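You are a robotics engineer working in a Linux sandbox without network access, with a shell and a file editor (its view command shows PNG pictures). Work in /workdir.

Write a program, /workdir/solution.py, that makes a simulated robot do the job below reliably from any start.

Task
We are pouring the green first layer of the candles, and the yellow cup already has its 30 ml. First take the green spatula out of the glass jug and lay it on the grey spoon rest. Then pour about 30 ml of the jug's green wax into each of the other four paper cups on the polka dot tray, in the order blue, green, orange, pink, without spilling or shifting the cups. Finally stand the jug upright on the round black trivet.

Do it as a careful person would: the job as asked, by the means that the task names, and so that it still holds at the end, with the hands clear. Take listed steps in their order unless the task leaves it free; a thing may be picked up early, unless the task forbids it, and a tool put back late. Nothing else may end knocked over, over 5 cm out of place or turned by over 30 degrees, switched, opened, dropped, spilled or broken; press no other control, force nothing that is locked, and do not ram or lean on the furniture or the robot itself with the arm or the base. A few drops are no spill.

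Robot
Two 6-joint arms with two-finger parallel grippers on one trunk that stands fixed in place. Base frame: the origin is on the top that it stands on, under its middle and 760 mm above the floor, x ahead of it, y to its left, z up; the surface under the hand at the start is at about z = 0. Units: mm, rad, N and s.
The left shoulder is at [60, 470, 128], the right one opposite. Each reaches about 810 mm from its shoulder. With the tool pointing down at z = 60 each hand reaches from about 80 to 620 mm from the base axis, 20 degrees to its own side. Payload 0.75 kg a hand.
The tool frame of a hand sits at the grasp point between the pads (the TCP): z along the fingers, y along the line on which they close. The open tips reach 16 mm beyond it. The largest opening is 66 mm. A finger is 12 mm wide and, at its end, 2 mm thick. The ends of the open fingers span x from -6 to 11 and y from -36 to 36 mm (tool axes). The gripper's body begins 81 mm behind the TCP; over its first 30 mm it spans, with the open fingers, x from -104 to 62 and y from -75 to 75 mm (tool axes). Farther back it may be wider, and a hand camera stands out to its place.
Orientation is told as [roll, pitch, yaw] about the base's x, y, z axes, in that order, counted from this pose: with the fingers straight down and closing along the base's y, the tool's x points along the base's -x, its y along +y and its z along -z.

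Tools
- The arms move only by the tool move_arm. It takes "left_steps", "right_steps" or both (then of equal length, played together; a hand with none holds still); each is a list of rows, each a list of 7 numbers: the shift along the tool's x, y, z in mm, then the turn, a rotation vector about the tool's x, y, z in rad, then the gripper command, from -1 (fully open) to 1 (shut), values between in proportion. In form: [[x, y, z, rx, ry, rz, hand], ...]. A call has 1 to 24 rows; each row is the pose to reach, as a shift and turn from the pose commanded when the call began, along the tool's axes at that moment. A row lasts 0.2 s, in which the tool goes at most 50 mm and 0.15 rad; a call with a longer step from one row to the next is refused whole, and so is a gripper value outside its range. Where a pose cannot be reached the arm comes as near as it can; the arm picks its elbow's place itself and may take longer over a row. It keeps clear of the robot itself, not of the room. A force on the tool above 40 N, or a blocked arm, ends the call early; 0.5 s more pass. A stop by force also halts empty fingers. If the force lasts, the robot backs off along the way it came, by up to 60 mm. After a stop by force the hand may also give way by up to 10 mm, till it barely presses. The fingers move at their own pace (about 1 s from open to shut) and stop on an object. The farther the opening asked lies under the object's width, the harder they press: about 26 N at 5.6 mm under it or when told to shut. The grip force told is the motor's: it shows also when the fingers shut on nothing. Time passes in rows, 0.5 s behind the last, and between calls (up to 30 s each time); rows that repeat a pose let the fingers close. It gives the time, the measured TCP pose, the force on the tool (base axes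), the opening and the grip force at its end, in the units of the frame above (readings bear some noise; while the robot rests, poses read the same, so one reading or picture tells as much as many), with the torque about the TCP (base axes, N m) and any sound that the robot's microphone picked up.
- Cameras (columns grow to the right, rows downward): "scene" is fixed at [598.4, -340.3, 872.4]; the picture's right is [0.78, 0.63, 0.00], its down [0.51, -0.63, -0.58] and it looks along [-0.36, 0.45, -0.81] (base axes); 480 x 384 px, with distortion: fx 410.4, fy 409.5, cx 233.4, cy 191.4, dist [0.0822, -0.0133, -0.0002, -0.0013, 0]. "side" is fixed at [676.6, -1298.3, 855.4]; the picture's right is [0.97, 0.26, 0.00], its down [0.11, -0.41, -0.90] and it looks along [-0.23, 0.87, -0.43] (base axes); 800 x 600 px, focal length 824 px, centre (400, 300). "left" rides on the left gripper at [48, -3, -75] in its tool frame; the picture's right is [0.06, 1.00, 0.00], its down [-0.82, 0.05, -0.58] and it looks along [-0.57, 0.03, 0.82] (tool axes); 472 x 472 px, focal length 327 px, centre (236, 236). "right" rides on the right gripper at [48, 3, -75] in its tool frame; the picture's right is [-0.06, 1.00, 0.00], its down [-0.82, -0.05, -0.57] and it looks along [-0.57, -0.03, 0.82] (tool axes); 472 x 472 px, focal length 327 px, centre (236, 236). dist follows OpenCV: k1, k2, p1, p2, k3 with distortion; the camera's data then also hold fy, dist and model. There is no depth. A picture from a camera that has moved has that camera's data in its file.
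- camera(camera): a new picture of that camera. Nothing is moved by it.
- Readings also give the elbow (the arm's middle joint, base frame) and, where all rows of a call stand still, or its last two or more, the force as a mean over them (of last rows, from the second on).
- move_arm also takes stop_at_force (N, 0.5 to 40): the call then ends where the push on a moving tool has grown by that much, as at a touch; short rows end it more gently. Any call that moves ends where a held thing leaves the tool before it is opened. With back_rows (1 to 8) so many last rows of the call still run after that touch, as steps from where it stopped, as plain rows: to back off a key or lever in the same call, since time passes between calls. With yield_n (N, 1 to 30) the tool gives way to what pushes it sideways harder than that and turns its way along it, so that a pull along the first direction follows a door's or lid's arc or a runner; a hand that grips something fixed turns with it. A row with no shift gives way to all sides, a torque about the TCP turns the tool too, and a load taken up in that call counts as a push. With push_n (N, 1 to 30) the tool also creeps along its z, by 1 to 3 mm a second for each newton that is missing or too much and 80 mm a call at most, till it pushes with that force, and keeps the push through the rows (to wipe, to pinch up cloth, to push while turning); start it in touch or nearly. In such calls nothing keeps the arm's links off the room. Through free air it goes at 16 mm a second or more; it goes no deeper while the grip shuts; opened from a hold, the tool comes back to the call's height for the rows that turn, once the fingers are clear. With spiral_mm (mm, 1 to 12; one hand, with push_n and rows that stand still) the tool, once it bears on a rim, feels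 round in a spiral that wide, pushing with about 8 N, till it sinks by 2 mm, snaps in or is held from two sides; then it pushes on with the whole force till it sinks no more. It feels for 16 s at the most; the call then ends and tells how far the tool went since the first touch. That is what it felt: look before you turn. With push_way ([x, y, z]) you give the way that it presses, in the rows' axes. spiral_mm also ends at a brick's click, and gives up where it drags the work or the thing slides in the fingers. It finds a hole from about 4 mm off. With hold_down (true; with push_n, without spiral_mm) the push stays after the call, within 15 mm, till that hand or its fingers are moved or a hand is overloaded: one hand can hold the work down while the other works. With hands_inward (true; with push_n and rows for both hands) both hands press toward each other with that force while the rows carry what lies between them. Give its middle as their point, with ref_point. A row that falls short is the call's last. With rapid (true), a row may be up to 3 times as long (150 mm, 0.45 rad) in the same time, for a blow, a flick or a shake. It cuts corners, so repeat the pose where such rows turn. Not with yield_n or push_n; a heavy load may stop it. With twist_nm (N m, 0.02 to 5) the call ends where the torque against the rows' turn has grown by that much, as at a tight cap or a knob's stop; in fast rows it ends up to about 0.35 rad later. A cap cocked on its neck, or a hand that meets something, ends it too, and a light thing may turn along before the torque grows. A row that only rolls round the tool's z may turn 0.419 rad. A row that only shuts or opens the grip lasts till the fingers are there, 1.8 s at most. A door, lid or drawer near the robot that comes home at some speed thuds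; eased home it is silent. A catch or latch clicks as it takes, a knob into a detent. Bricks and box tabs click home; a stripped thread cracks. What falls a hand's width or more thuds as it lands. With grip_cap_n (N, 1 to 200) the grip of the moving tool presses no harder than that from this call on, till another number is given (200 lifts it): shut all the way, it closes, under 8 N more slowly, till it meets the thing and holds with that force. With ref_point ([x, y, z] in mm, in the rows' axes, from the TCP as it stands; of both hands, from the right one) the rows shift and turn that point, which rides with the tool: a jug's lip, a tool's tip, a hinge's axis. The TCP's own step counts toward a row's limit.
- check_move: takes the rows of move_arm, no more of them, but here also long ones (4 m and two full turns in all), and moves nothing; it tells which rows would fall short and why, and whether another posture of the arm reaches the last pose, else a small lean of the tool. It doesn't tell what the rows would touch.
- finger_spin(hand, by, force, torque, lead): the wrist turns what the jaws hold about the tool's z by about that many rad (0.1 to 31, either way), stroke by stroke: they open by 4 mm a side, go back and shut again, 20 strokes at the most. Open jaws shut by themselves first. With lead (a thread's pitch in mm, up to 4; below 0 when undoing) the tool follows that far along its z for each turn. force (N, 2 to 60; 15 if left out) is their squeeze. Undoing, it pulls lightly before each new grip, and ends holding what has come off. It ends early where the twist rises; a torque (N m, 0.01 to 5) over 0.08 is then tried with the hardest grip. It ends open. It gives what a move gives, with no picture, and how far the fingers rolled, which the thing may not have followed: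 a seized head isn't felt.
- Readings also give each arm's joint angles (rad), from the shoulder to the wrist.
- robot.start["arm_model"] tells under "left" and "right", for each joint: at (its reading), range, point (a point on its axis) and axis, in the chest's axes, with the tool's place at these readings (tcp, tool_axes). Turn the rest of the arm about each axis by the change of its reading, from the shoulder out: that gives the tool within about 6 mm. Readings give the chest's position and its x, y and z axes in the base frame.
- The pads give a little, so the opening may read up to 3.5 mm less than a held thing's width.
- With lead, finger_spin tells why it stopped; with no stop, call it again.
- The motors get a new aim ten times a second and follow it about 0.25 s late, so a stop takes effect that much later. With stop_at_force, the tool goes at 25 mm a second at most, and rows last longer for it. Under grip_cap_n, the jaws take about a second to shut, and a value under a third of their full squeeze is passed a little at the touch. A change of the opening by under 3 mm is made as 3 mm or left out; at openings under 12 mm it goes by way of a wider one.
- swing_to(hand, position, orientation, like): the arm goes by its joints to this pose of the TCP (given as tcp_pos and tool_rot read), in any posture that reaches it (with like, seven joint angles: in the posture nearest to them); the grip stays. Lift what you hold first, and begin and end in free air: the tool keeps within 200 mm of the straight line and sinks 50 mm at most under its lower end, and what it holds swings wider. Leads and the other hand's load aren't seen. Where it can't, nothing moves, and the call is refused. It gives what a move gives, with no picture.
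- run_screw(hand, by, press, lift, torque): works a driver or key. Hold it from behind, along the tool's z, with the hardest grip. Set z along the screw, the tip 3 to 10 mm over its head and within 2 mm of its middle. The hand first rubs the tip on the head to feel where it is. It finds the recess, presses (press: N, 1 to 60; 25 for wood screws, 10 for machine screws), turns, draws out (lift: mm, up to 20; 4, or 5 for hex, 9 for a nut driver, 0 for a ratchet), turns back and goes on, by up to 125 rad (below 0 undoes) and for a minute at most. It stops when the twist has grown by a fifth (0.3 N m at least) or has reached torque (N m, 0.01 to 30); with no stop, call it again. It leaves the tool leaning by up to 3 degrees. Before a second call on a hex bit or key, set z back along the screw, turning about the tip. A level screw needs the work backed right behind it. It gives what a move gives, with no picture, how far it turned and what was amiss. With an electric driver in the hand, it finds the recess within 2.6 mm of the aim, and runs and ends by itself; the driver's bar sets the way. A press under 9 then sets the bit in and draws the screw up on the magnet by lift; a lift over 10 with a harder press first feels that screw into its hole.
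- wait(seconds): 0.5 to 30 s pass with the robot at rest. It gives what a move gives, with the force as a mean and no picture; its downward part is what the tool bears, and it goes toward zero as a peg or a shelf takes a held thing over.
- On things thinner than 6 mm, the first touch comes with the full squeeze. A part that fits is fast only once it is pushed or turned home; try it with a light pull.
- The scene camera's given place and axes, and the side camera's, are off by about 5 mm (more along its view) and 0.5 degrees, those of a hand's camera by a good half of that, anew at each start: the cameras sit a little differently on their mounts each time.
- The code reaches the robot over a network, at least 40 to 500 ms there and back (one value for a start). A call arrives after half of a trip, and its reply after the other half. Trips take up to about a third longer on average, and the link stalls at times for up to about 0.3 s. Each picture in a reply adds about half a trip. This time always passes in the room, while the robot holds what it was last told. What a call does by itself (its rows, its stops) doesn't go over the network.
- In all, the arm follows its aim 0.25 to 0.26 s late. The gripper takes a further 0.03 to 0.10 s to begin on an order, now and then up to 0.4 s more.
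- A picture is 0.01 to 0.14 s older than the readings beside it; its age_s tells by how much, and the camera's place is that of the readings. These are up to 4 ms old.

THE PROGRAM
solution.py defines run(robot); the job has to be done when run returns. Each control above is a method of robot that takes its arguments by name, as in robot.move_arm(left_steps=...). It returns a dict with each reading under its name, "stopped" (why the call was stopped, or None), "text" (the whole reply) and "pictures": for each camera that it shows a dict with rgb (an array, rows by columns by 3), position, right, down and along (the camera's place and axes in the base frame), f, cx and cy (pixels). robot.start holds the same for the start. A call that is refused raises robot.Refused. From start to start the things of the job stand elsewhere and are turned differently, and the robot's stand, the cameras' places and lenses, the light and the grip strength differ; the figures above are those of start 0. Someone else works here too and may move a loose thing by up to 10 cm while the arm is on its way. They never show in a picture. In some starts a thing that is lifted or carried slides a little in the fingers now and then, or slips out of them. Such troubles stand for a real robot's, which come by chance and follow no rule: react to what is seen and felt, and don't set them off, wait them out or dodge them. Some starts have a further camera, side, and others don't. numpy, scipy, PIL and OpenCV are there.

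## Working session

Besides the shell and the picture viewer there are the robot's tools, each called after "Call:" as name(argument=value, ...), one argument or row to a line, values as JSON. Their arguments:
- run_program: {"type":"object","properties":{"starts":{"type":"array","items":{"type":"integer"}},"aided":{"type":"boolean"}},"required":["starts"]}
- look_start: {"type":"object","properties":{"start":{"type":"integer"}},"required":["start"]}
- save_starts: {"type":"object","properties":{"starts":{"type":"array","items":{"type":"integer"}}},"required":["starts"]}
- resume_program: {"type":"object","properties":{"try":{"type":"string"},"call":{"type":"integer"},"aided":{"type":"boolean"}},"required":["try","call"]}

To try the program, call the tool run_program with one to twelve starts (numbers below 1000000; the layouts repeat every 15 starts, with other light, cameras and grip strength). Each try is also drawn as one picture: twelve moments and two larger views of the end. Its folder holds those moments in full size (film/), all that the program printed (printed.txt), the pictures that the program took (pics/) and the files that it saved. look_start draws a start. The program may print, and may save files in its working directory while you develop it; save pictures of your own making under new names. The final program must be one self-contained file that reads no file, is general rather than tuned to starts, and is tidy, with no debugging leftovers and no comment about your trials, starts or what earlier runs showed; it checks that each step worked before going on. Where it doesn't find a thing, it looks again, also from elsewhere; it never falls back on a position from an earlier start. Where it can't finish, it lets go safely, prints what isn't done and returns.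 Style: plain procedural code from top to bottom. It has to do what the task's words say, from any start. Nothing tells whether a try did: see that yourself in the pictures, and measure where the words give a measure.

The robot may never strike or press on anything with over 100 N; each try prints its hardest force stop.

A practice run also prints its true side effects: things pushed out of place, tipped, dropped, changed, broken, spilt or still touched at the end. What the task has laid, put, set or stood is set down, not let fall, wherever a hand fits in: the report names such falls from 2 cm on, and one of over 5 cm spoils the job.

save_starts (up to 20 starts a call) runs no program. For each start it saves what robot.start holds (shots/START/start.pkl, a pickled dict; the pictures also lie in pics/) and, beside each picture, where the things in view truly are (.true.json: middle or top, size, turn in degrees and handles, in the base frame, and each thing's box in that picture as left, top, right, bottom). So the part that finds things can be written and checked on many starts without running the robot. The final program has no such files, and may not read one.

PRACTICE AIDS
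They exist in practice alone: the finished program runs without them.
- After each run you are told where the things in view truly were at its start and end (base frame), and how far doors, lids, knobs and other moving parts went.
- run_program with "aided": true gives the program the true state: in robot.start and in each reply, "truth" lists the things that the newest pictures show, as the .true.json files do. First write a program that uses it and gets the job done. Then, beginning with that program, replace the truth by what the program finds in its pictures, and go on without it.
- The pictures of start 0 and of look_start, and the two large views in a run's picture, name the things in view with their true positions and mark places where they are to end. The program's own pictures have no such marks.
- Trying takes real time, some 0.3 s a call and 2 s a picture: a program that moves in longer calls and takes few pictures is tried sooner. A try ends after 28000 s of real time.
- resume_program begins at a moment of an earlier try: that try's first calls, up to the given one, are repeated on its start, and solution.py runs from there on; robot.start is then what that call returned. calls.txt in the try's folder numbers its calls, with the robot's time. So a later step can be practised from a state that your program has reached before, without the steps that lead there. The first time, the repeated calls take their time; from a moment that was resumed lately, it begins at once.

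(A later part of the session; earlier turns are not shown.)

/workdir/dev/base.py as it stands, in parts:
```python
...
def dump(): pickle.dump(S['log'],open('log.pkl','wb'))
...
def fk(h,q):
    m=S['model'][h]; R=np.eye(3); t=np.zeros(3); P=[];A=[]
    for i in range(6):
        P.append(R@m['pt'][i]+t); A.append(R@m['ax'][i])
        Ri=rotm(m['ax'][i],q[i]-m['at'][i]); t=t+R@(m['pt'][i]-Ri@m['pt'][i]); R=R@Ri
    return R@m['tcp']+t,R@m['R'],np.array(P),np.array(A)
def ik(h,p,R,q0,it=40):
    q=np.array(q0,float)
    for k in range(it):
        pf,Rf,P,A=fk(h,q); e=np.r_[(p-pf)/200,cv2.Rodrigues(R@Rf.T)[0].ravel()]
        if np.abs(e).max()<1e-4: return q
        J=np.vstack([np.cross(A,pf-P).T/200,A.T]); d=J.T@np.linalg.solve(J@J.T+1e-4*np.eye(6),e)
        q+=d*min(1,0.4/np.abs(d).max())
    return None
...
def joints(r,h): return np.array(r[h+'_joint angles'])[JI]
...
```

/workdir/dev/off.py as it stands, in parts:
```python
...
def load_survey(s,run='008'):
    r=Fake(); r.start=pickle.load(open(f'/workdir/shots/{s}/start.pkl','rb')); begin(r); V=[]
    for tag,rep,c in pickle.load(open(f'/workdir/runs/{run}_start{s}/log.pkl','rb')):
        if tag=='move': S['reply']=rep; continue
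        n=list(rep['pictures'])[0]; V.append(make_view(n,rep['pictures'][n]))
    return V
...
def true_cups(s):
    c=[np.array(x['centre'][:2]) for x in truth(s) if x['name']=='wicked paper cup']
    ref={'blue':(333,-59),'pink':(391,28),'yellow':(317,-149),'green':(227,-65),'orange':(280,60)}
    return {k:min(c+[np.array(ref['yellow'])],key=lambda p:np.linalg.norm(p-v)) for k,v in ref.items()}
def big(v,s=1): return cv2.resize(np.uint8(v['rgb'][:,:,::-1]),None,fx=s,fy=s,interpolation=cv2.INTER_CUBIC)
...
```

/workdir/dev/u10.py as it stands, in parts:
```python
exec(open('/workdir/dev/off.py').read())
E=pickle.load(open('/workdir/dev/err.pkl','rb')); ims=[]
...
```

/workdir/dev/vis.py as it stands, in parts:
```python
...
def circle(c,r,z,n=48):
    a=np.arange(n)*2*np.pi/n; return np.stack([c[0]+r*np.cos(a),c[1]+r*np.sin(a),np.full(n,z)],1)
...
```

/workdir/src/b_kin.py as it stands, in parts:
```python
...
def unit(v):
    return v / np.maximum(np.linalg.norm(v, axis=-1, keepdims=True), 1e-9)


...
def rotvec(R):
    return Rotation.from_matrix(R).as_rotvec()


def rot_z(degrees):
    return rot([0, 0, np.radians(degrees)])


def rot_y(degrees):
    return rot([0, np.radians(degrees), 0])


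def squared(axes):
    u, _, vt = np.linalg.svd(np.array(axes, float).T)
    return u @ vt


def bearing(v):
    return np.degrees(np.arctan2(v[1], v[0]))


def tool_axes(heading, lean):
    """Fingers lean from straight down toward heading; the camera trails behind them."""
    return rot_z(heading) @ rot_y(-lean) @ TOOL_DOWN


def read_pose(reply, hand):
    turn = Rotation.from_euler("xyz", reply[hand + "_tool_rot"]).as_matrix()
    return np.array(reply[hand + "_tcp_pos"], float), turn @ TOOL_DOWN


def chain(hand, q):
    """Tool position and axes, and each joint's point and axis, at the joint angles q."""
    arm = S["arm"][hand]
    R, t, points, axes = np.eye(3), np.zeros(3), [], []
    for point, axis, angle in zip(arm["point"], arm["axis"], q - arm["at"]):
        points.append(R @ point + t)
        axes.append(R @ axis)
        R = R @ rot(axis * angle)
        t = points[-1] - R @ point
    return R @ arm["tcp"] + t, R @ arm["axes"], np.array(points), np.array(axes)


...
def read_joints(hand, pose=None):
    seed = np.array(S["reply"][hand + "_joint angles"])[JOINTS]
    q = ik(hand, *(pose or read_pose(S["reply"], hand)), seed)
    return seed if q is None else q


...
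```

View /workdir/view/m1.png

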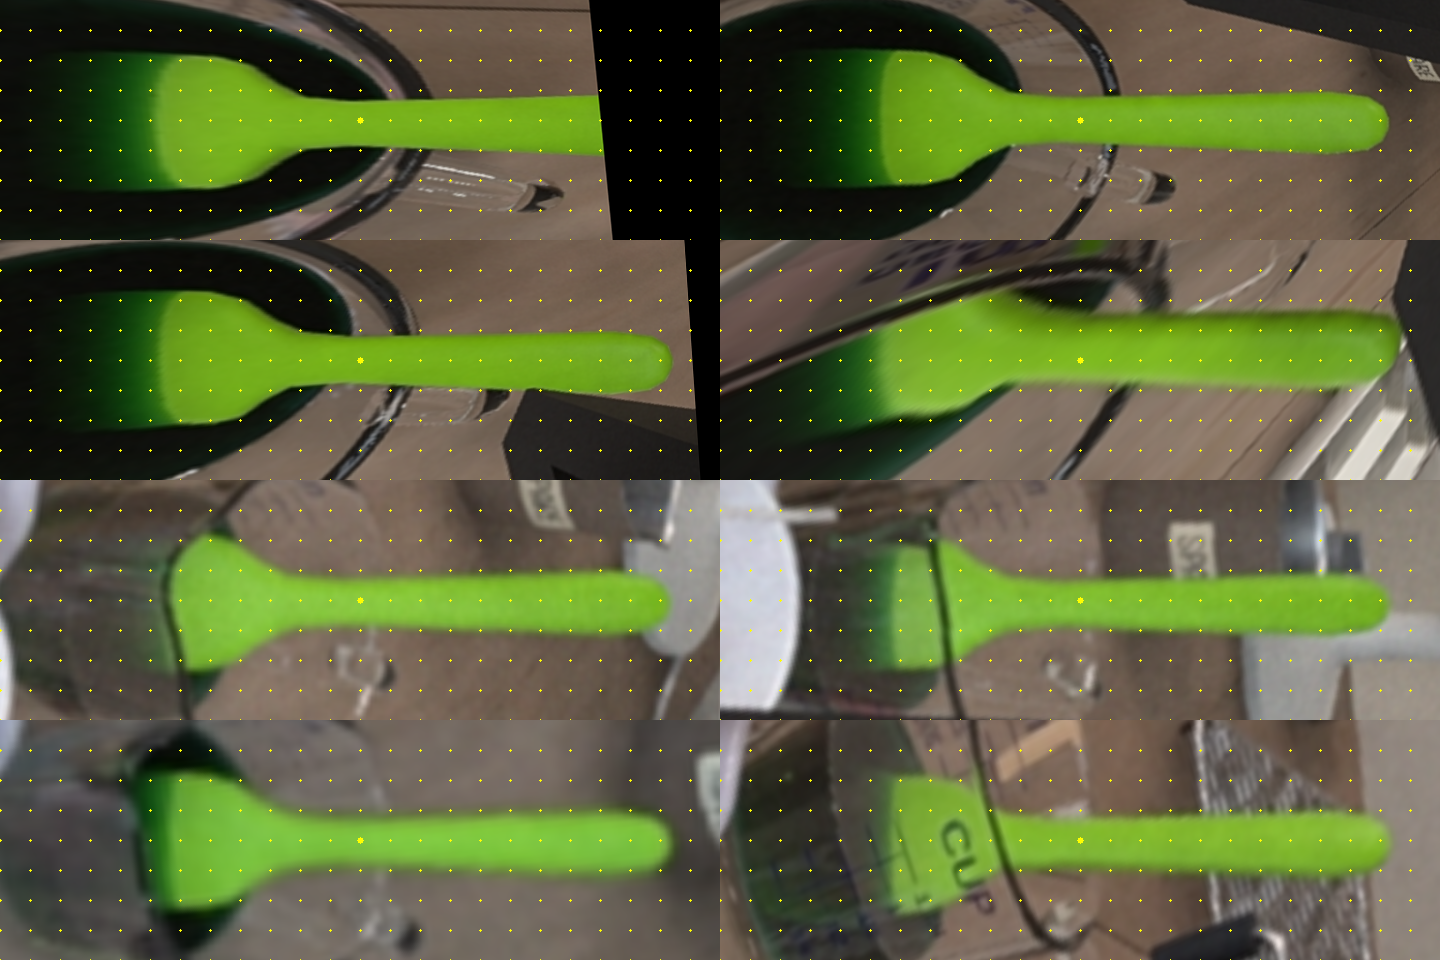

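```bash
cd /workdir; cat > src/c_move.py <<'E'
# ---------------------------------------------------------------- moving the arms
# Joint angles are the true ones: the readings plus the offsets found by calibrate().

def slack(hand, q):
    """How far (rad) a posture is from joint limits, the trunk, a straight elbow and a straight wrist."""
    if q is None:
        return -1.0
    read, limits = q - S["error"][hand][6:], S["arm"][hand]["range"]
    return min((read - limits[:, 0]).min() - 0.05, (limits[:, 1] - read).min() - 0.05,
               1.3 - read[0], read[2] - 0.3, abs(read[4]) - 0.2)


def posture(hand, p, R, bend=1):
    """Joint angles for a tool pose with the wrist bent down (1) or up (-1); None if there are none."""
    wrist = p - 200 * R[:, 2] - S["arm"][hand]["point"][1]
    if np.linalg.norm(wrist) > 600:
        return None
    swing = np.radians(bearing(wrist)) * np.sign(S["arm"][hand]["axis"][0, 2])
    for roll, spin in ((0, 0), (0, 2), (0, -2), (1.2, 0), (-1.2, 0)):
        q = ik(hand, p, R, [swing, 0.2, 1.4, roll, 0.8 * bend, spin])
        if q is not None:
            if q[4] * bend < 0:
                q = q * [1, 1, 1, 1, -1, 1] + [0, 0, 0, np.pi, 0, np.pi]
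            q = (q + np.pi) % (2 * np.pi) - np.pi
            if slack(hand, q) > 0:
                return q
    return None


def arm_balls(hand, q):
    """Balls (x, y, z, radius) that enclose the hand and the forearm."""
    p, R, points, _ = chain(hand, q)
    forearm = np.c_[np.linspace(points[2], p - 200 * R[:, 2], 5), np.full(5, 45)]
    return np.vstack([np.c_[HAND_BALLS[:, :3] @ R.T + p, HAND_BALLS[:, 3]], forearm])


def clearance(a, b):
    return (np.linalg.norm(a[:, None, :3] - b[:, :3], axis=2) - a[:, None, 3] - b[:, 3]).min()


def joints_now(hand):
    return read_joints(hand) + S["error"][hand][6:]


def tool_now(hand="left"):
    return fk(hand, joints_now(hand))


def opening():
    return S["reply"]["left_gripper_width"]


def play(hand, path, jaws=None, trim=None):
    """Runs through the postures, one a row. The trim makes up for sag and friction."""
    if jaws is not None:
        S["jaws"][hand] = 1 - jaws / 33
    trims = np.linspace(S["trim"][hand], S["trim"][hand] if trim is None else trim, len(path) + 1)[1:]
    poses = [fk(hand, q - S["error"][hand][6:] + t) for q, t in zip(path, trims)]
    for first in range(0, len(poses), 24):
        (p0, R0), part = S["told"][hand], poses[first:first + 24]
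        rows = [np.r_[(p - p0) @ R0, rotvec(R0.T @ R), S["jaws"][hand]].tolist() for p, R in part]
        S["reply"] = reply = S["robot"].move_arm(**{hand + "_steps": rows})
        if reply["stopped"] or "out of reach" in reply["text"]:
            S["told"][hand], S["aim"][hand], S["trim"][hand] = read_pose(reply, hand), joints_now(hand), np.zeros(6)
            return False
        S["told"][hand] = part[-1]
    S["aim"][hand], S["trim"][hand] = path[-1], trims[-1]
    return True


def eased(count):
    u = np.arange(1, count + 1) / count
    return u * u * (3 - 2 * u)


def joint_path(hand, q0, q1, pace=40):
    """From rest to rest by the joints, at most pace mm a row."""
    poses = [fk(hand, q) for q in np.linspace(q0, q1, 7)]
    longest = max(max(np.linalg.norm(b[0] - a[0]), 320 * np.linalg.norm(rotvec(a[1].T @ b[1])))
                  for a, b in zip(poses, poses[1:]))
    return [q0 + (q1 - q0) * u for u in eased(2 + int(9 * longest / pace))]


def pose_path(hand, poses, q):
    """The postures along the poses, starting near q; None if one of them is out of reach."""
    path = []
    for p, R in poses:
        step = ik(hand, p, R, q)
        if slack(hand, step) < -0.04 or np.abs(step - q).max() > 0.4:
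            return None
        q = step
        path.append(q)
    return path


def line_path(hand, q, p, R=None, pace=25):
    p0, R0 = fk(hand, q)
    turn = np.zeros(3) if R is None else rotvec(R @ R0.T)
    count = 2 + int(1.5 * max(np.linalg.norm(p - p0), 320 * np.linalg.norm(turn)) / pace)
    return pose_path(hand, [(p0 + (p - p0) * u, rot(turn * u) @ R0) for u in eased(count)], q)


def slide(p, R=None, pace=25, jaws=None, trim=None):
    """Moves the left tool in a straight line."""
    path = line_path("left", S["aim"]["left"], p, R, pace)
    return path is not None and play("left", path, jaws, trim)


def settle(hand="left", rounds=3, within=1.0):
    """Trims the command until the tool is where it is meant to be."""
    for _ in range(rounds):
        (p, R), (p_aim, R_aim) = tool_now(hand), fk(hand, S["aim"][hand])
        if max(np.linalg.norm(p - p_aim), 150 * np.linalg.norm(rotvec(R @ R_aim.T))) < within:
            break
        lag = np.clip(S["aim"][hand] - joints_now(hand), -0.05, 0.05)
        if not play(hand, [S["aim"][hand]] * 2, trim=S["trim"][hand] + 0.85 * lag):
            break


def set_jaws(width):
    return play("left", [S["aim"]["left"]], jaws=width)


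def swing(hand, q, jaws=None):
    """Goes to a posture with the wrist bent the other way; both ends must be high and free."""
    read = q - S["error"][hand][6:]
    p, R = fk(hand, read)
    S["reply"] = S["robot"].swing_to(hand=hand, position=p.tolist(), like=np.insert(read, 2, 0).tolist(),
                                     orientation=Rotation.from_matrix(R @ TOOL_DOWN).as_euler("xyz").tolist())
    S["told"][hand], S["aim"][hand], S["trim"][hand] = (p, R), q, np.zeros(6)
    if S["reply"]["stopped"] or np.abs(joints_now(hand) - q).max() > 0.2:
        S["told"][hand], S["aim"][hand] = read_pose(S["reply"], hand), joints_now(hand)
        return False
    return play(hand, [q], jaws)


def travel(hand, q, jaws=66):
    """Moves an empty hand to a posture, without dipping on the way."""
    for _ in range(3):
        q0 = S["aim"][hand]
        if q0[4] * q[4] < 0:
            arrived = swing(hand, q, jaws)
        else:
            path = joint_path(hand, q0, q)
            heights = [fk(hand, step)[0][2] for step in path]
            dip = min(heights[0], heights[-1]) - min(heights)
            lift = np.array([0, -1, 0, 0, 0, 0]) * dip / 250
            path = [step + lift * np.sin(np.pi * u) for step, u in zip(path, eased(len(path)))]
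            arrived = play(hand, path, jaws, np.zeros(6))
        if arrived:
            return
    raise Failed(f"the {hand} arm is held up")


E
cat > src/d_vis.py <<'E'
# ---------------------------------------------------------------- pictures

def make_view(name, picture):
    rgb = cv2.GaussianBlur(picture["rgb"].astype(np.float32), (0, 0), 0.6)
    red, green, blue = np.moveaxis(rgb, 2, 0)
    told = np.array(picture["position"], float), squared([picture["right"], picture["down"], picture["along"]])
    view = dict(picture, name=name, told=told, rgb=rgb, hsv=cv2.cvtColor(rgb / 255, cv2.COLOR_RGB2HSV),
                white=rgb.min(2), light=60 * np.log(rgb.mean(2) + 20),
                grey=600 * cv2.GaussianBlur((blue - red) / (rgb.sum(2) + 30), (0, 0), 0.8),
                lime=np.clip(green - blue - 3 * np.maximum(red - 0.8 * green, 0), 0, 255))
    S["clear"].setdefault(name, np.ones(red.shape, np.float32))
    if name in HANDS:
        tool = told[1] @ S["mount"][name][1].T
        view["q"] = read_joints(name, (told[0] - tool @ S["mount"][name][0], tool))
    return view


def snap(name):
    return make_view(name, S["robot"].camera(camera=name)["pictures"][name])


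def camera_pose(view, error=None):
    """A camera's error is its mount's shift and turn, then the offsets of its arm's joints."""
    name = view["name"]
    error = S["error"][name] if error is None else error
    c, R = view["told"]
    if name in HANDS:
        p, tool = fk(name, view["q"] + error[6:])
        c, R = p + tool @ S["mount"][name][0], tool @ S["mount"][name][1]
    return c + R @ error[:3], R @ rot(error[3:6])


def project(view, points, pose=None):
    c, R = pose or camera_pose(view)
    local = (np.asarray(points, float) - c) @ R
    depth = np.maximum(local[..., 2], 1)
    x, y = local[..., 0] / depth, local[..., 1] / depth
    if view.get("dist") is not None:
        k1, k2, p1, p2, k3 = view["dist"]
        r2 = np.minimum(x * x + y * y, 1.5)
        gain = 1 + k1 * r2 + k2 * r2 ** 2 + k3 * r2 ** 3
        x, y = (x * gain + 2 * p1 * x * y + p2 * (r2 + 2 * x * x),
                y * gain + p1 * (r2 + 2 * y * y) + 2 * p2 * x * y)
    return np.stack([view["cx"] - 0.5 + view["f"] * x, view["cy"] - 0.5 + view.get("fy", view["f"]) * y], -1)


def sample(image, uv, order=1):
    return map_coordinates(image, [uv[..., 1], uv[..., 0]], order=order)


def in_sight(view, uv):
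    return sample(S["clear"][view["name"]], uv) > 0.9


def colour_at(view, points):
    """Hue, saturation and value where the points show; all 0 outside the picture."""
    uv = project(view, points)
    return [sample(view["hsv"][..., k], uv, 0) for k in range(3)]


def angle_gap(a, b):
    return np.abs((a - b + 180) % 360 - 180)


def look(hand, target, turn, down, distance, avoid=None):
    """Points a hand's camera at the target, turned so far from the arm's own bearing and looking so
    steeply down, or as nearly so as the arm allows while it keeps away from the balls to avoid."""
    other = HANDS[hand == "left"]
    avoid = arm_balls(other, S["aim"][other]) if avoid is None else avoid
    base = bearing(target - S["arm"][hand]["point"][1])
    changes = product((0, -10, 10, -20, 20, -35, 35, -55, 55), (0, -7, 7, -14, -22, -30), (0, -30, 30, 60, 110, 180))
    for by_turn, by_down, by_distance in sorted(changes, key=lambda c: np.abs(c) @ [0.1, 0.16, 0.04]):
        heading, slope = base + turn + by_turn, down + by_down
        R = tool_axes(heading, 69 - slope)
        p = target - (distance + by_distance) * (rot_z(heading) @ rot_y(slope))[:, 0] - R @ S["mount"][hand][0]
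        q = posture(hand, p, R) if p[2] > FLYING_HEIGHT and slope > 20 else None
        if slack(hand, q) > 0.05 and clearance(arm_balls(hand, q), avoid) > 30:
            travel(hand, q)
            return [snap(hand)]
    return []


# ---------------------------------------------------------------- outlines
# An outline is a row of points, each with the way in which the picture gets brighter and its tangent.

def outline_of(x, y, z, sign):
    """A closed, anticlockwise outline that is brighter outside (sign 1) or inside (sign -1)."""
    along = unit(np.c_[np.roll(x, -1) - np.roll(x, 1), np.roll(y, -1) - np.roll(y, 1), 0 * x])
    return np.stack([np.c_[x, y, np.full(len(x), z)], sign * np.cross(along, UP), along], 1)


def ring(radius, z, sign=-1, count=60):
    angle = np.arange(count) * 2 * np.pi / count
    return outline_of(radius * np.cos(angle), radius * np.sin(angle), z, sign)


def mirrored(half, z, sign):
    """The outline whose upper half runs through the corners (x, y) from +x to -x."""
    corners = np.vstack([half, np.array(half)[::-1] * [1, -1]])
    run = np.r_[0, np.cumsum(np.linalg.norm(np.diff(corners, axis=0), axis=1))]
    return outline_of(*(np.interp(np.arange(0, run[-1], 3.0), run, corners[:, k]) for k in (0, 1)), z, sign)


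def teardrop(radius, spout, spread, sign):
    angle = np.arange(0, 181, 3.0)
    r = radius + spout * np.clip(1 - np.hypot(angle, 2) / spread, 0, 1)
    return mirrored(np.c_[r * np.cos(np.radians(angle)), r * np.sin(np.radians(angle))], LIP[2], sign)


CUP_RIM = ring(CUP_RADIUS, CUP_TOP)
JUG_RIM = np.vstack([teardrop(51.8, 15.3, 26, 1), teardrop(48, 13.5, 21, -1)])
TRIVET_EDGE = ring(73.5, 12, 1, 120)
REST_EDGE = mirrored([(108, 0), (107, 6), (102, 14), (95, 20), (85, 23.5), (10, 23.5), (0, 31), (-10, 37),
                      (-20, 42), (-30, 45), (-50, 47), (-70, 44), (-80, 40), (-90, 34), (-100, 24), (-105, 17),
                      (-108, 0)], 18, -1)
SPATULA_EDGE = mirrored([(103, 0), (101, 5), (96, 8.5), (85, 10), (40, 9), (-5, 7.8), (-20, 8.5), (-28, 12),
                         (-38, 18), (-47, 21), (-60, 22.3), (-95, 22.5), (-103, 18), (-105, 0)], 0, -1)


def placed(outline, p, R=np.eye(3)):
    moved = outline @ R.T
    moved[:, 0] += p
    return moved


def search(views, channel, outline, centre, half, yaws=(0,), scales=(1,), step=2.0, count=1):
    """The best level places (p, R, score) for the outline near centre, from the views as seen from above."""
    reach = int(np.hypot(*outline[:, 0, :2].T).max() * max(scales) / step) + 2
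    ticks = np.arange(-int(half / step) - reach, int(half / step) + reach + 1) * step
    x, y = np.meshgrid(centre[0] + ticks, centre[1] + ticks)
    grid = np.dstack([x, y, np.full(x.shape, centre[2] + outline[0, 0, 2])])
    field, seen = np.zeros(x.shape + (2,), np.float32), np.zeros(x.shape, np.float32)
    for view in views:
        uv = project(view, grid)
        slope = np.dstack(np.gradient(cv2.GaussianBlur(sample(view[channel], uv), (0, 0), 0.7))[::-1])
        clear = cv2.erode(np.float32(in_sight(view, uv)), np.ones((5, 5)))
        field += clear[..., None] * slope / (np.linalg.norm(slope, axis=2, keepdims=True) + 2)
        seen += clear
    field /= np.maximum(seen, 1)[..., None]
    best = np.full(np.subtract(x.shape, 2 * reach), -1, np.float32)
    best_yaw = np.zeros(best.shape)
    for yaw, scale in product(yaws, scales):
        shape = placed(outline, 0, rot_z(yaw))
        cells = np.rint(shape[:, 0, :2] * scale / step).astype(int) + reach
        kernel = np.zeros((2 * reach + 1, 2 * reach + 1, 2), np.float32)
        np.add.at(kernel, (cells[:, 1], cells[:, 0]), shape[:, 1, :2] / len(shape))
        score = cv2.matchTemplate(field, kernel, cv2.TM_CCORR)
        best_yaw[score > best] = yaw
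        best = np.maximum(best, score)
    found = []
    for _ in range(count):
        row, col = np.unravel_index(best.argmax(), best.shape)
        p = np.array([x[0, col + reach], y[row + reach, 0], centre[2]])
        found.append((p, rot_z(best_yaw[row, col]), best[row, col]))
        cv2.circle(best, (int(col), int(row)), int(1.1 * reach), -1, -1)
    return found


def edges(view, channel, outline, width, least=8):
    """For each point of the outline: the edge's pixel within width, its normal, and whether there is one."""
    pose = camera_pose(view)
    uv = project(view, outline[:, 0], pose)
    across, along = (project(view, outline[:, 0] + outline[:, k], pose) - uv for k in (1, 2))
    normal = unit(along[:, ::-1] * [1, -1])
    normal *= np.sign((normal * across).sum(1))[:, None]
    shifts = np.linspace(-width, width, 61)
    line = uv[:, None] + shifts[:, None] * normal[:, None]
    rise = sample(view[channel], line + 0.7 * normal[:, None]) - sample(view[channel], line - 0.7 * normal[:, None])
    top = (rise * (1 - 0.3 * (shifts / width) ** 2)).argmax(1)
    good = in_sight(view, line).all(1) & (rise.max(1) > least) & (top > 0) & (top < len(shifts) - 1)
    return uv + shifts[top][:, None] * normal, normal, good


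def misfit(view, points, found, pose):
    uv, normal, good = found
    return ((project(view, points[good], pose) - uv[good]) * normal[good]).sum(1)


def soften(gaps, scale=0.7):
    return np.sign(gaps) * np.sqrt(np.log1p((gaps / scale) ** 2))


def fit(views, channel, outline, p, R, spread=LEVEL, widths=(5, 3, 2)):
    """The pose near (p, R) that lays the outline on the pictures' edges, and the share of it that lies on them.
    The spread tells how far the pose may be off, as a shift and a turn in the thing's own axes."""
    poses, x = [camera_pose(view) for view in views], np.zeros(6)

    def pose_at(x):
        return p + R @ (x * spread)[:3], R @ rot((x * spread)[3:])

    def gaps(x):
        points = placed(outline, *pose_at(x))[:, 0]
        return np.concatenate([[]] + [misfit(view, points, *pair) for view, *pair in zip(views, found, poses)])

    for width in widths:
        found = [edges(view, channel, placed(outline, *pose_at(x)), width) for view in views]
        x = least_squares(lambda x: np.r_[soften(gaps(x), width / 3) / 2, x], x, ftol=1e-4, x_scale="jac").x
    seen = sum(in_sight(view, project(view, placed(outline, *pose_at(x))[:, 0])).sum() for view in views)
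    return (*pose_at(x), (np.abs(gaps(x)) < 1.5).sum() / max(seen, 0.6 * len(outline)))


# ---------------------------------------------------------------- the cups, and calibration on them

def cup_colour(view, p):
    wall = np.vstack([placed(ring(35 - 0.1 * depth, CUP_TOP - depth, 1), p) for depth in (6, 11, 16, 22)])
    facing = (unit(camera_pose(view)[0] - wall[:, 0]) * (wall[:, 1] - 0.1 * UP)).sum(1) > 0.15
    if facing.sum() < 20:
        return None
    hue, saturation, value = colour_at(view, wall[facing, 0])
    share = {name: np.mean((angle_gap(hue, h) < 14) & (saturation > 0.3) & (value > 0.25)) for name, h in HUES.items()}
    name = max(share, key=share.get)
    return name if share[name] > 0.4 else None


def spot_cups(view, centre, half):
    cups = {}
    for p, _, score in search([view], "white", CUP_RIM, centre, half, scales=(0.94, 1, 1.06), count=9):
        name = cup_colour(view, p) if score > 0.3 else None
        if name:
            cups.setdefault(name, p)
    return cups


def learn_fingers(hand, views):
    """The open fingers are what stays dark in all views. Keeps their mask and their tips' corners."""
    brightest = np.max([view["rgb"].max(2) for view in views if view["name"] == hand], 0)
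    rows, cols = brightest.shape
    seeds = [(int(0.52 * rows), int(0.08 * cols)), (int(0.52 * rows), int(0.92 * cols))]
    limit = max(np.median(brightest[r - 5:r + 5, c - 5:c + 5]) for r, c in seeds) + 40
    parts = label(brightest < limit)[0]
    corners, fingers = [], np.zeros((rows, cols), np.uint8)
    for inward, seed in zip((1, -1), seeds):
        finger = parts == parts[seed]
        pixels = np.argwhere(finger)[:, ::-1]
        fingers |= finger
        corners += [pixels[(pixels @ way).argmax()] for way in ((0.6 * inward, -0.8), (inward, 0.1))]
    S["clear"][hand] = np.float32(cv2.dilate(fingers, np.ones((7, 7), np.uint8)) == 0)
    S["tips"][hand] = np.array(corners)


def adjust(views, cups, found):
    """Fits the cameras' errors and the cups' places to the rims' edges and the fingertips in all views."""
    names = sorted({view["name"] for view in views})
    spread = np.concatenate([HAND_CAMERA_SPREAD if name in HANDS else FIXED_CAMERA_SPREAD for name in names])

    def split(x):
        errors = dict(zip(names, (x[:len(spread)] * spread).reshape(-1, 12)))
        return errors, np.c_[x[len(spread):].reshape(-1, 2), np.zeros(len(cups))]

    def residuals(x):
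        errors, places = split(x)
        points = np.vstack([CUP_RIM[:, 0] + p for p in places])
        gaps = [misfit(view, points, f, camera_pose(view, errors[view["name"]])) for view, f in zip(views, found)]
        for hand, view in {view["name"]: view for view in views if view["name"] in HANDS}.items():
            (c, R), error = S["mount"][hand], errors[hand]
            off = project(view, FINGERTIPS, (c + R @ error[:3], R @ rot(error[3:6]))) - S["tips"][hand]
            gaps.append(np.repeat(0.4 * off.ravel(), 10))
        return np.r_[soften(np.concatenate(gaps)) / 2, x[:len(spread)]]

    x = np.r_[np.concatenate([S["error"][name] for name in names]) / spread, np.array(list(cups.values()))[:, :2].ravel()]
    errors, places = split(least_squares(residuals, x, ftol=1e-4, max_nfev=15).x)
    for hand in HANDS:
        S["aim"][hand] = S["aim"][hand] + (errors[hand] - S["error"][hand])[6:]
    S["error"].update(errors)
    return dict(zip(cups, places))


def calibrate(views, centre):
    """Finds the cups, and from them how the joints' readings and the cameras' mounts are off."""
    for hand in HANDS:
        learn_fingers(hand, views)
    spotted = [spot_cups(view, centre, 260) for view in views]
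    cups = {name: np.median([s[name] for s in spotted if name in s], 0)
            for name in HUES if sum(name in s for s in spotted) > 1}
    if len(cups) < 3:
        return cups
    found = []
    for view, s in zip(views, spotted):
        rims = np.array([project(view, CUP_RIM[:, 0] + s.get(name, p)) for name, p in cups.items()])
        good = [name in s and np.linalg.norm(s[name] - p) < 70 for name, p in cups.items()]
        normals = unit(rims - rims.mean(1, keepdims=True))
        found.append((rims.reshape(-1, 2), normals.reshape(-1, 2), np.repeat(good, len(CUP_RIM))))
    cups = adjust(views, cups, found)
    for width in (6, 3.5, 2):
        rims = np.vstack([placed(CUP_RIM, p) for p in cups.values()])
        cups = adjust(views, cups, [edges(view, "white", rims, width * (1 if view["name"] in HANDS else 0.6))
                                    for view in views])
    return cups


E
cat > src/a_head.py <<'E'
"""Spatula onto the spoon rest, 30 ml of wax into each of four cups, jug onto the trivet.

The left hand does the work and the right hand's camera watches it. Lengths are in mm and
angles in degrees, except joint angles and rotation vectors, which are in rad. A pose is a
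position p and a rotation matrix R.
"""
from itertools import product

import cv2
import numpy as np
from scipy.ndimage import label, map_coordinates
from scipy.optimize import least_squares
from scipy.spatial.transform import Rotation

# The robot
HANDS = ("left", "right")
JOINTS = [0, 1, 3, 4, 5, 6]
UP = np.array([0.0, 0.0, 1.0])
TOOL_DOWN = np.diag([-1.0, 1.0, -1.0])
PARK = np.array([0.1, -0.35, 1.6, 0.0, 1.75, 0.1])
FLYING_HEIGHT = 225
FINGERTIPS = np.array([[7.8, -33, 16], [-2, -33, 16], [7.8, 33, 16], [-2, 33, 16]])
HAND_BALLS = np.array([[2, 33, 4, 12], [2, -33, 4, 12], [0, 40, -35, 28], [0, -40, -35, 28], [0, 0, -30, 25],
                       [0, 40, -97, 38], [0, -40, -97, 38], [-68, 0, -100, 42], [42, 0, -92, 28],
                       [0, 0, -150, 50], [0, 0, -200, 50]], float)
HAND_CAMERA_SPREAD = np.array([2, 2, 4, 0.006, 0.006, 0.006, 0.015, 0.015, 0.02, 0.04, 0.04, 0.04])
FIXED_CAMERA_SPREAD = np.array([5, 5, 8, 0.01, 0.01, 0.01, 1, 1, 1, 1, 1, 1])
LEVEL = np.array([20, 20, 0.01, 1e-4, 1e-4, 0.3])
FREE = np.array([15, 15, 15, 0.15, 0.2, 0.2])

# The job and the shapes of its things. The jug's frame has its origin under its axis and x toward the spout.
ORDER = ("blue", "green", "orange", "pink")
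PORTION = 30.0
HUES = {"blue": 197, "green": 86, "orange": 32, "pink": 335, "yellow": 56}
CUP_RADIUS, CUP_TOP, WICK_TOP = 37.5, 82.0, 155.0
TRIVET_TOP = 18.0
LIP = np.array([64.0, 0.0, 97.0])
HANDLE = np.array([-85.0, 0.0, 60.0])

S = {}


class Failed(Exception):
    """A step could not be done."""


E
mv src/e_find.py dev/old_carve.py
python - <<'E'
s=open('/workdir/dev/off.py').read()
s=s.replace("return {k:min(c+[np.array(ref['yellow'])],key=lambda p:np.linalg.norm(p-v)) for k,v in ref.items()}","return {k:np.r_[min(c+[np.array(ref['yellow'])],key=lambda p:np.linalg.norm(p-v)),0] for k,v in ref.items()}")
open('/workdir/dev/off.py','w').write(s)
E
cat > dev/u11.py <<'E'
exec(open('/workdir/dev/off.py').read())
out={}
for s in(1,2,4,5,6,9):
    V=load_survey(s); T=true_cups(s); c=calibrate(V[:1]+V[2:12],np.array([310,-30,0])); out[s]=dict(S['error'])
    print('start',s,' '.join(f"{k[0]}{(c[k]-T[k])[:2]}" for k in sorted(c)))
    p,R,sc=search(V[15:18],'light',JUG_RIM,(430,150,0),100,range(0,360,8))[0]; p,R,sh=fit(V[15:18],'light',JUG_RIM,p,R); b=p-[435.3,156.9,0]; print('   jug',b,round(bearing(R[:,0]),1),round(sc,2),round(sh,2))
    for W in(V[14:18],V[15:18],V[16:17],V[4:5]):
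        p0=p+rot_z(76)@[40,0,94]; p2,R2,sh=fit(W,'lime',SPATULA_EDGE,p0,rot_z(76)@rot_y(-55),FREE,(14,7,4,2.5))
        print('   spatula',len(W),p2-b-[447,195,94],Rotation.from_matrix(R2).as_euler('ZYX',degrees=True),round(sh,2))
pickle.dump(out,open('/workdir/dev/err.pkl','wb'))
E
python dev/u11.py
```

```text
start 1 b[2.6 1. ] g[3. 0.] o[2.1 0.2] p[2.3 0.1] y[2.6 0.4]
   jug [2.3 0.9 0. ] -131.9 0.57 0.68
   spatula 4 [-0.3  1.7  2.4] [ 73.6 -57.1  -3.7] 0.78
   spatula 3 [-0.4  1.6  2.5] [ 73.4 -56.9  -1.7] 0.83
   spatula 1 [-1.1 -0.6  4.1] [ 73.3 -55.8  -0.4] 0.85
   spatula 1 [-3.7 -6.4  2.1] [ 74.4 -59.4  -0.6] 0.76
start 2 b[10.   2.3] g[10.4  1.3] o[9.7 1.3] p[9.8 1.4] y[10.   1.8]
   jug [6.9 2.8 0. ] -132.1 0.63 0.75
   spatula 4 [0.6 2.  0.1] [ 72.7 -56.9  -2.2] 0.75
   spatula 3 [0.4 1.7 0.4] [ 72.6 -56.6  -1.1] 0.78
   spatula 1 [-1.3 -0.1  2.8] [ 72.2 -55.8   0.3] 0.82
   spatula 1 [-0.4 -6.2  1.3] [ 74.1 -59.3  -0.4] 0.74
start 4 b[-7.4 -1.9] g[-6.9 -2.7] o[-7.4 -2.6] p[-7.5 -3. ] y[-7.6 -2.3]
   jug [-6.3 -2.9 -0. ] -132.1 0.57 0.75
   spatula 4 [0.4 1.7 1.2] [ 72.8 -57.2  -2.9] 0.8
   spatula 3 [0.3 1.5 1.3] [ 72.7 -57.   -1.2] 0.86
   spatula 1 [-1.3 -0.7  3.2] [ 72.5 -56.1  -1.1] 0.82
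   spatula 1 [-4.1 -5.2  1.5] [ 74.1 -61.3  -0.8] 0.74
start 5 b[ 3.6 -1.6] g[ 4.1 -1.9] o[ 4.5 -2. ] p[ 4.2 -3. ] y[ 2.9 -1.9]
   jug [ 4.7 -2.6  0. ] -132.5 0.6 0.72
   spatula 4 [0.5 1.6 1.6] [ 72.9 -57.3  -3.7] 0.82
   spatula 3 [0.5 1.6 1.7] [ 72.8 -57.2  -1.8] 0.87
   spatula 1 [-0.8 -0.   2.9] [ 72.1 -55.3  -0.6] 0.83
   spatula 1 [-2.8 -4.9  1.2] [ 74.1 -59.4  -1. ] 0.75
start 6 b[0.2 0.3] g[0.7 0.2] o[1.3 0.2] p[ 0.9 -1. ] y[-0.7 -0.2]
   jug [ 0.8 -0.7 -0. ] -132.2 0.65 0.7
   spatula 4 [ 1.3  1.3 -1.3] [ 71.9 -56.9  -1.7] 0.74
   spatula 3 [ 1.1  1.1 -1.1] [ 71.7 -56.4   0.2] 0.83
   spatula 1 [-0.4 -0.6  0.2] [ 71.1 -54.7   1.2] 0.83
   spatula 1 [-1.8 -5.5  1.9] [ 73.7 -59.6  -0.2] 0.75
start 9 b[-0.9  2.9] g[-0.5  1.8] o[-1.4  1.9] p[-1.1  2. ] y[-0.9  2.4]
   jug [-1.   2.1  0. ] -131.9 0.58 0.72
   spatula 4 [0.2 1.8 1.3] [ 73.  -57.   -3.7] 0.83
   spatula 3 [0.1 1.6 1.5] [ 73.  -56.9  -1.6] 0.85
   spatula 1 [-1.2 -0.5  3.2] [ 72.5 -55.1   0.1] 0.84
   spatula 1 [-2.9 -3.9  1.2] [ 74.6 -60.3  -0.7] 0.76
```

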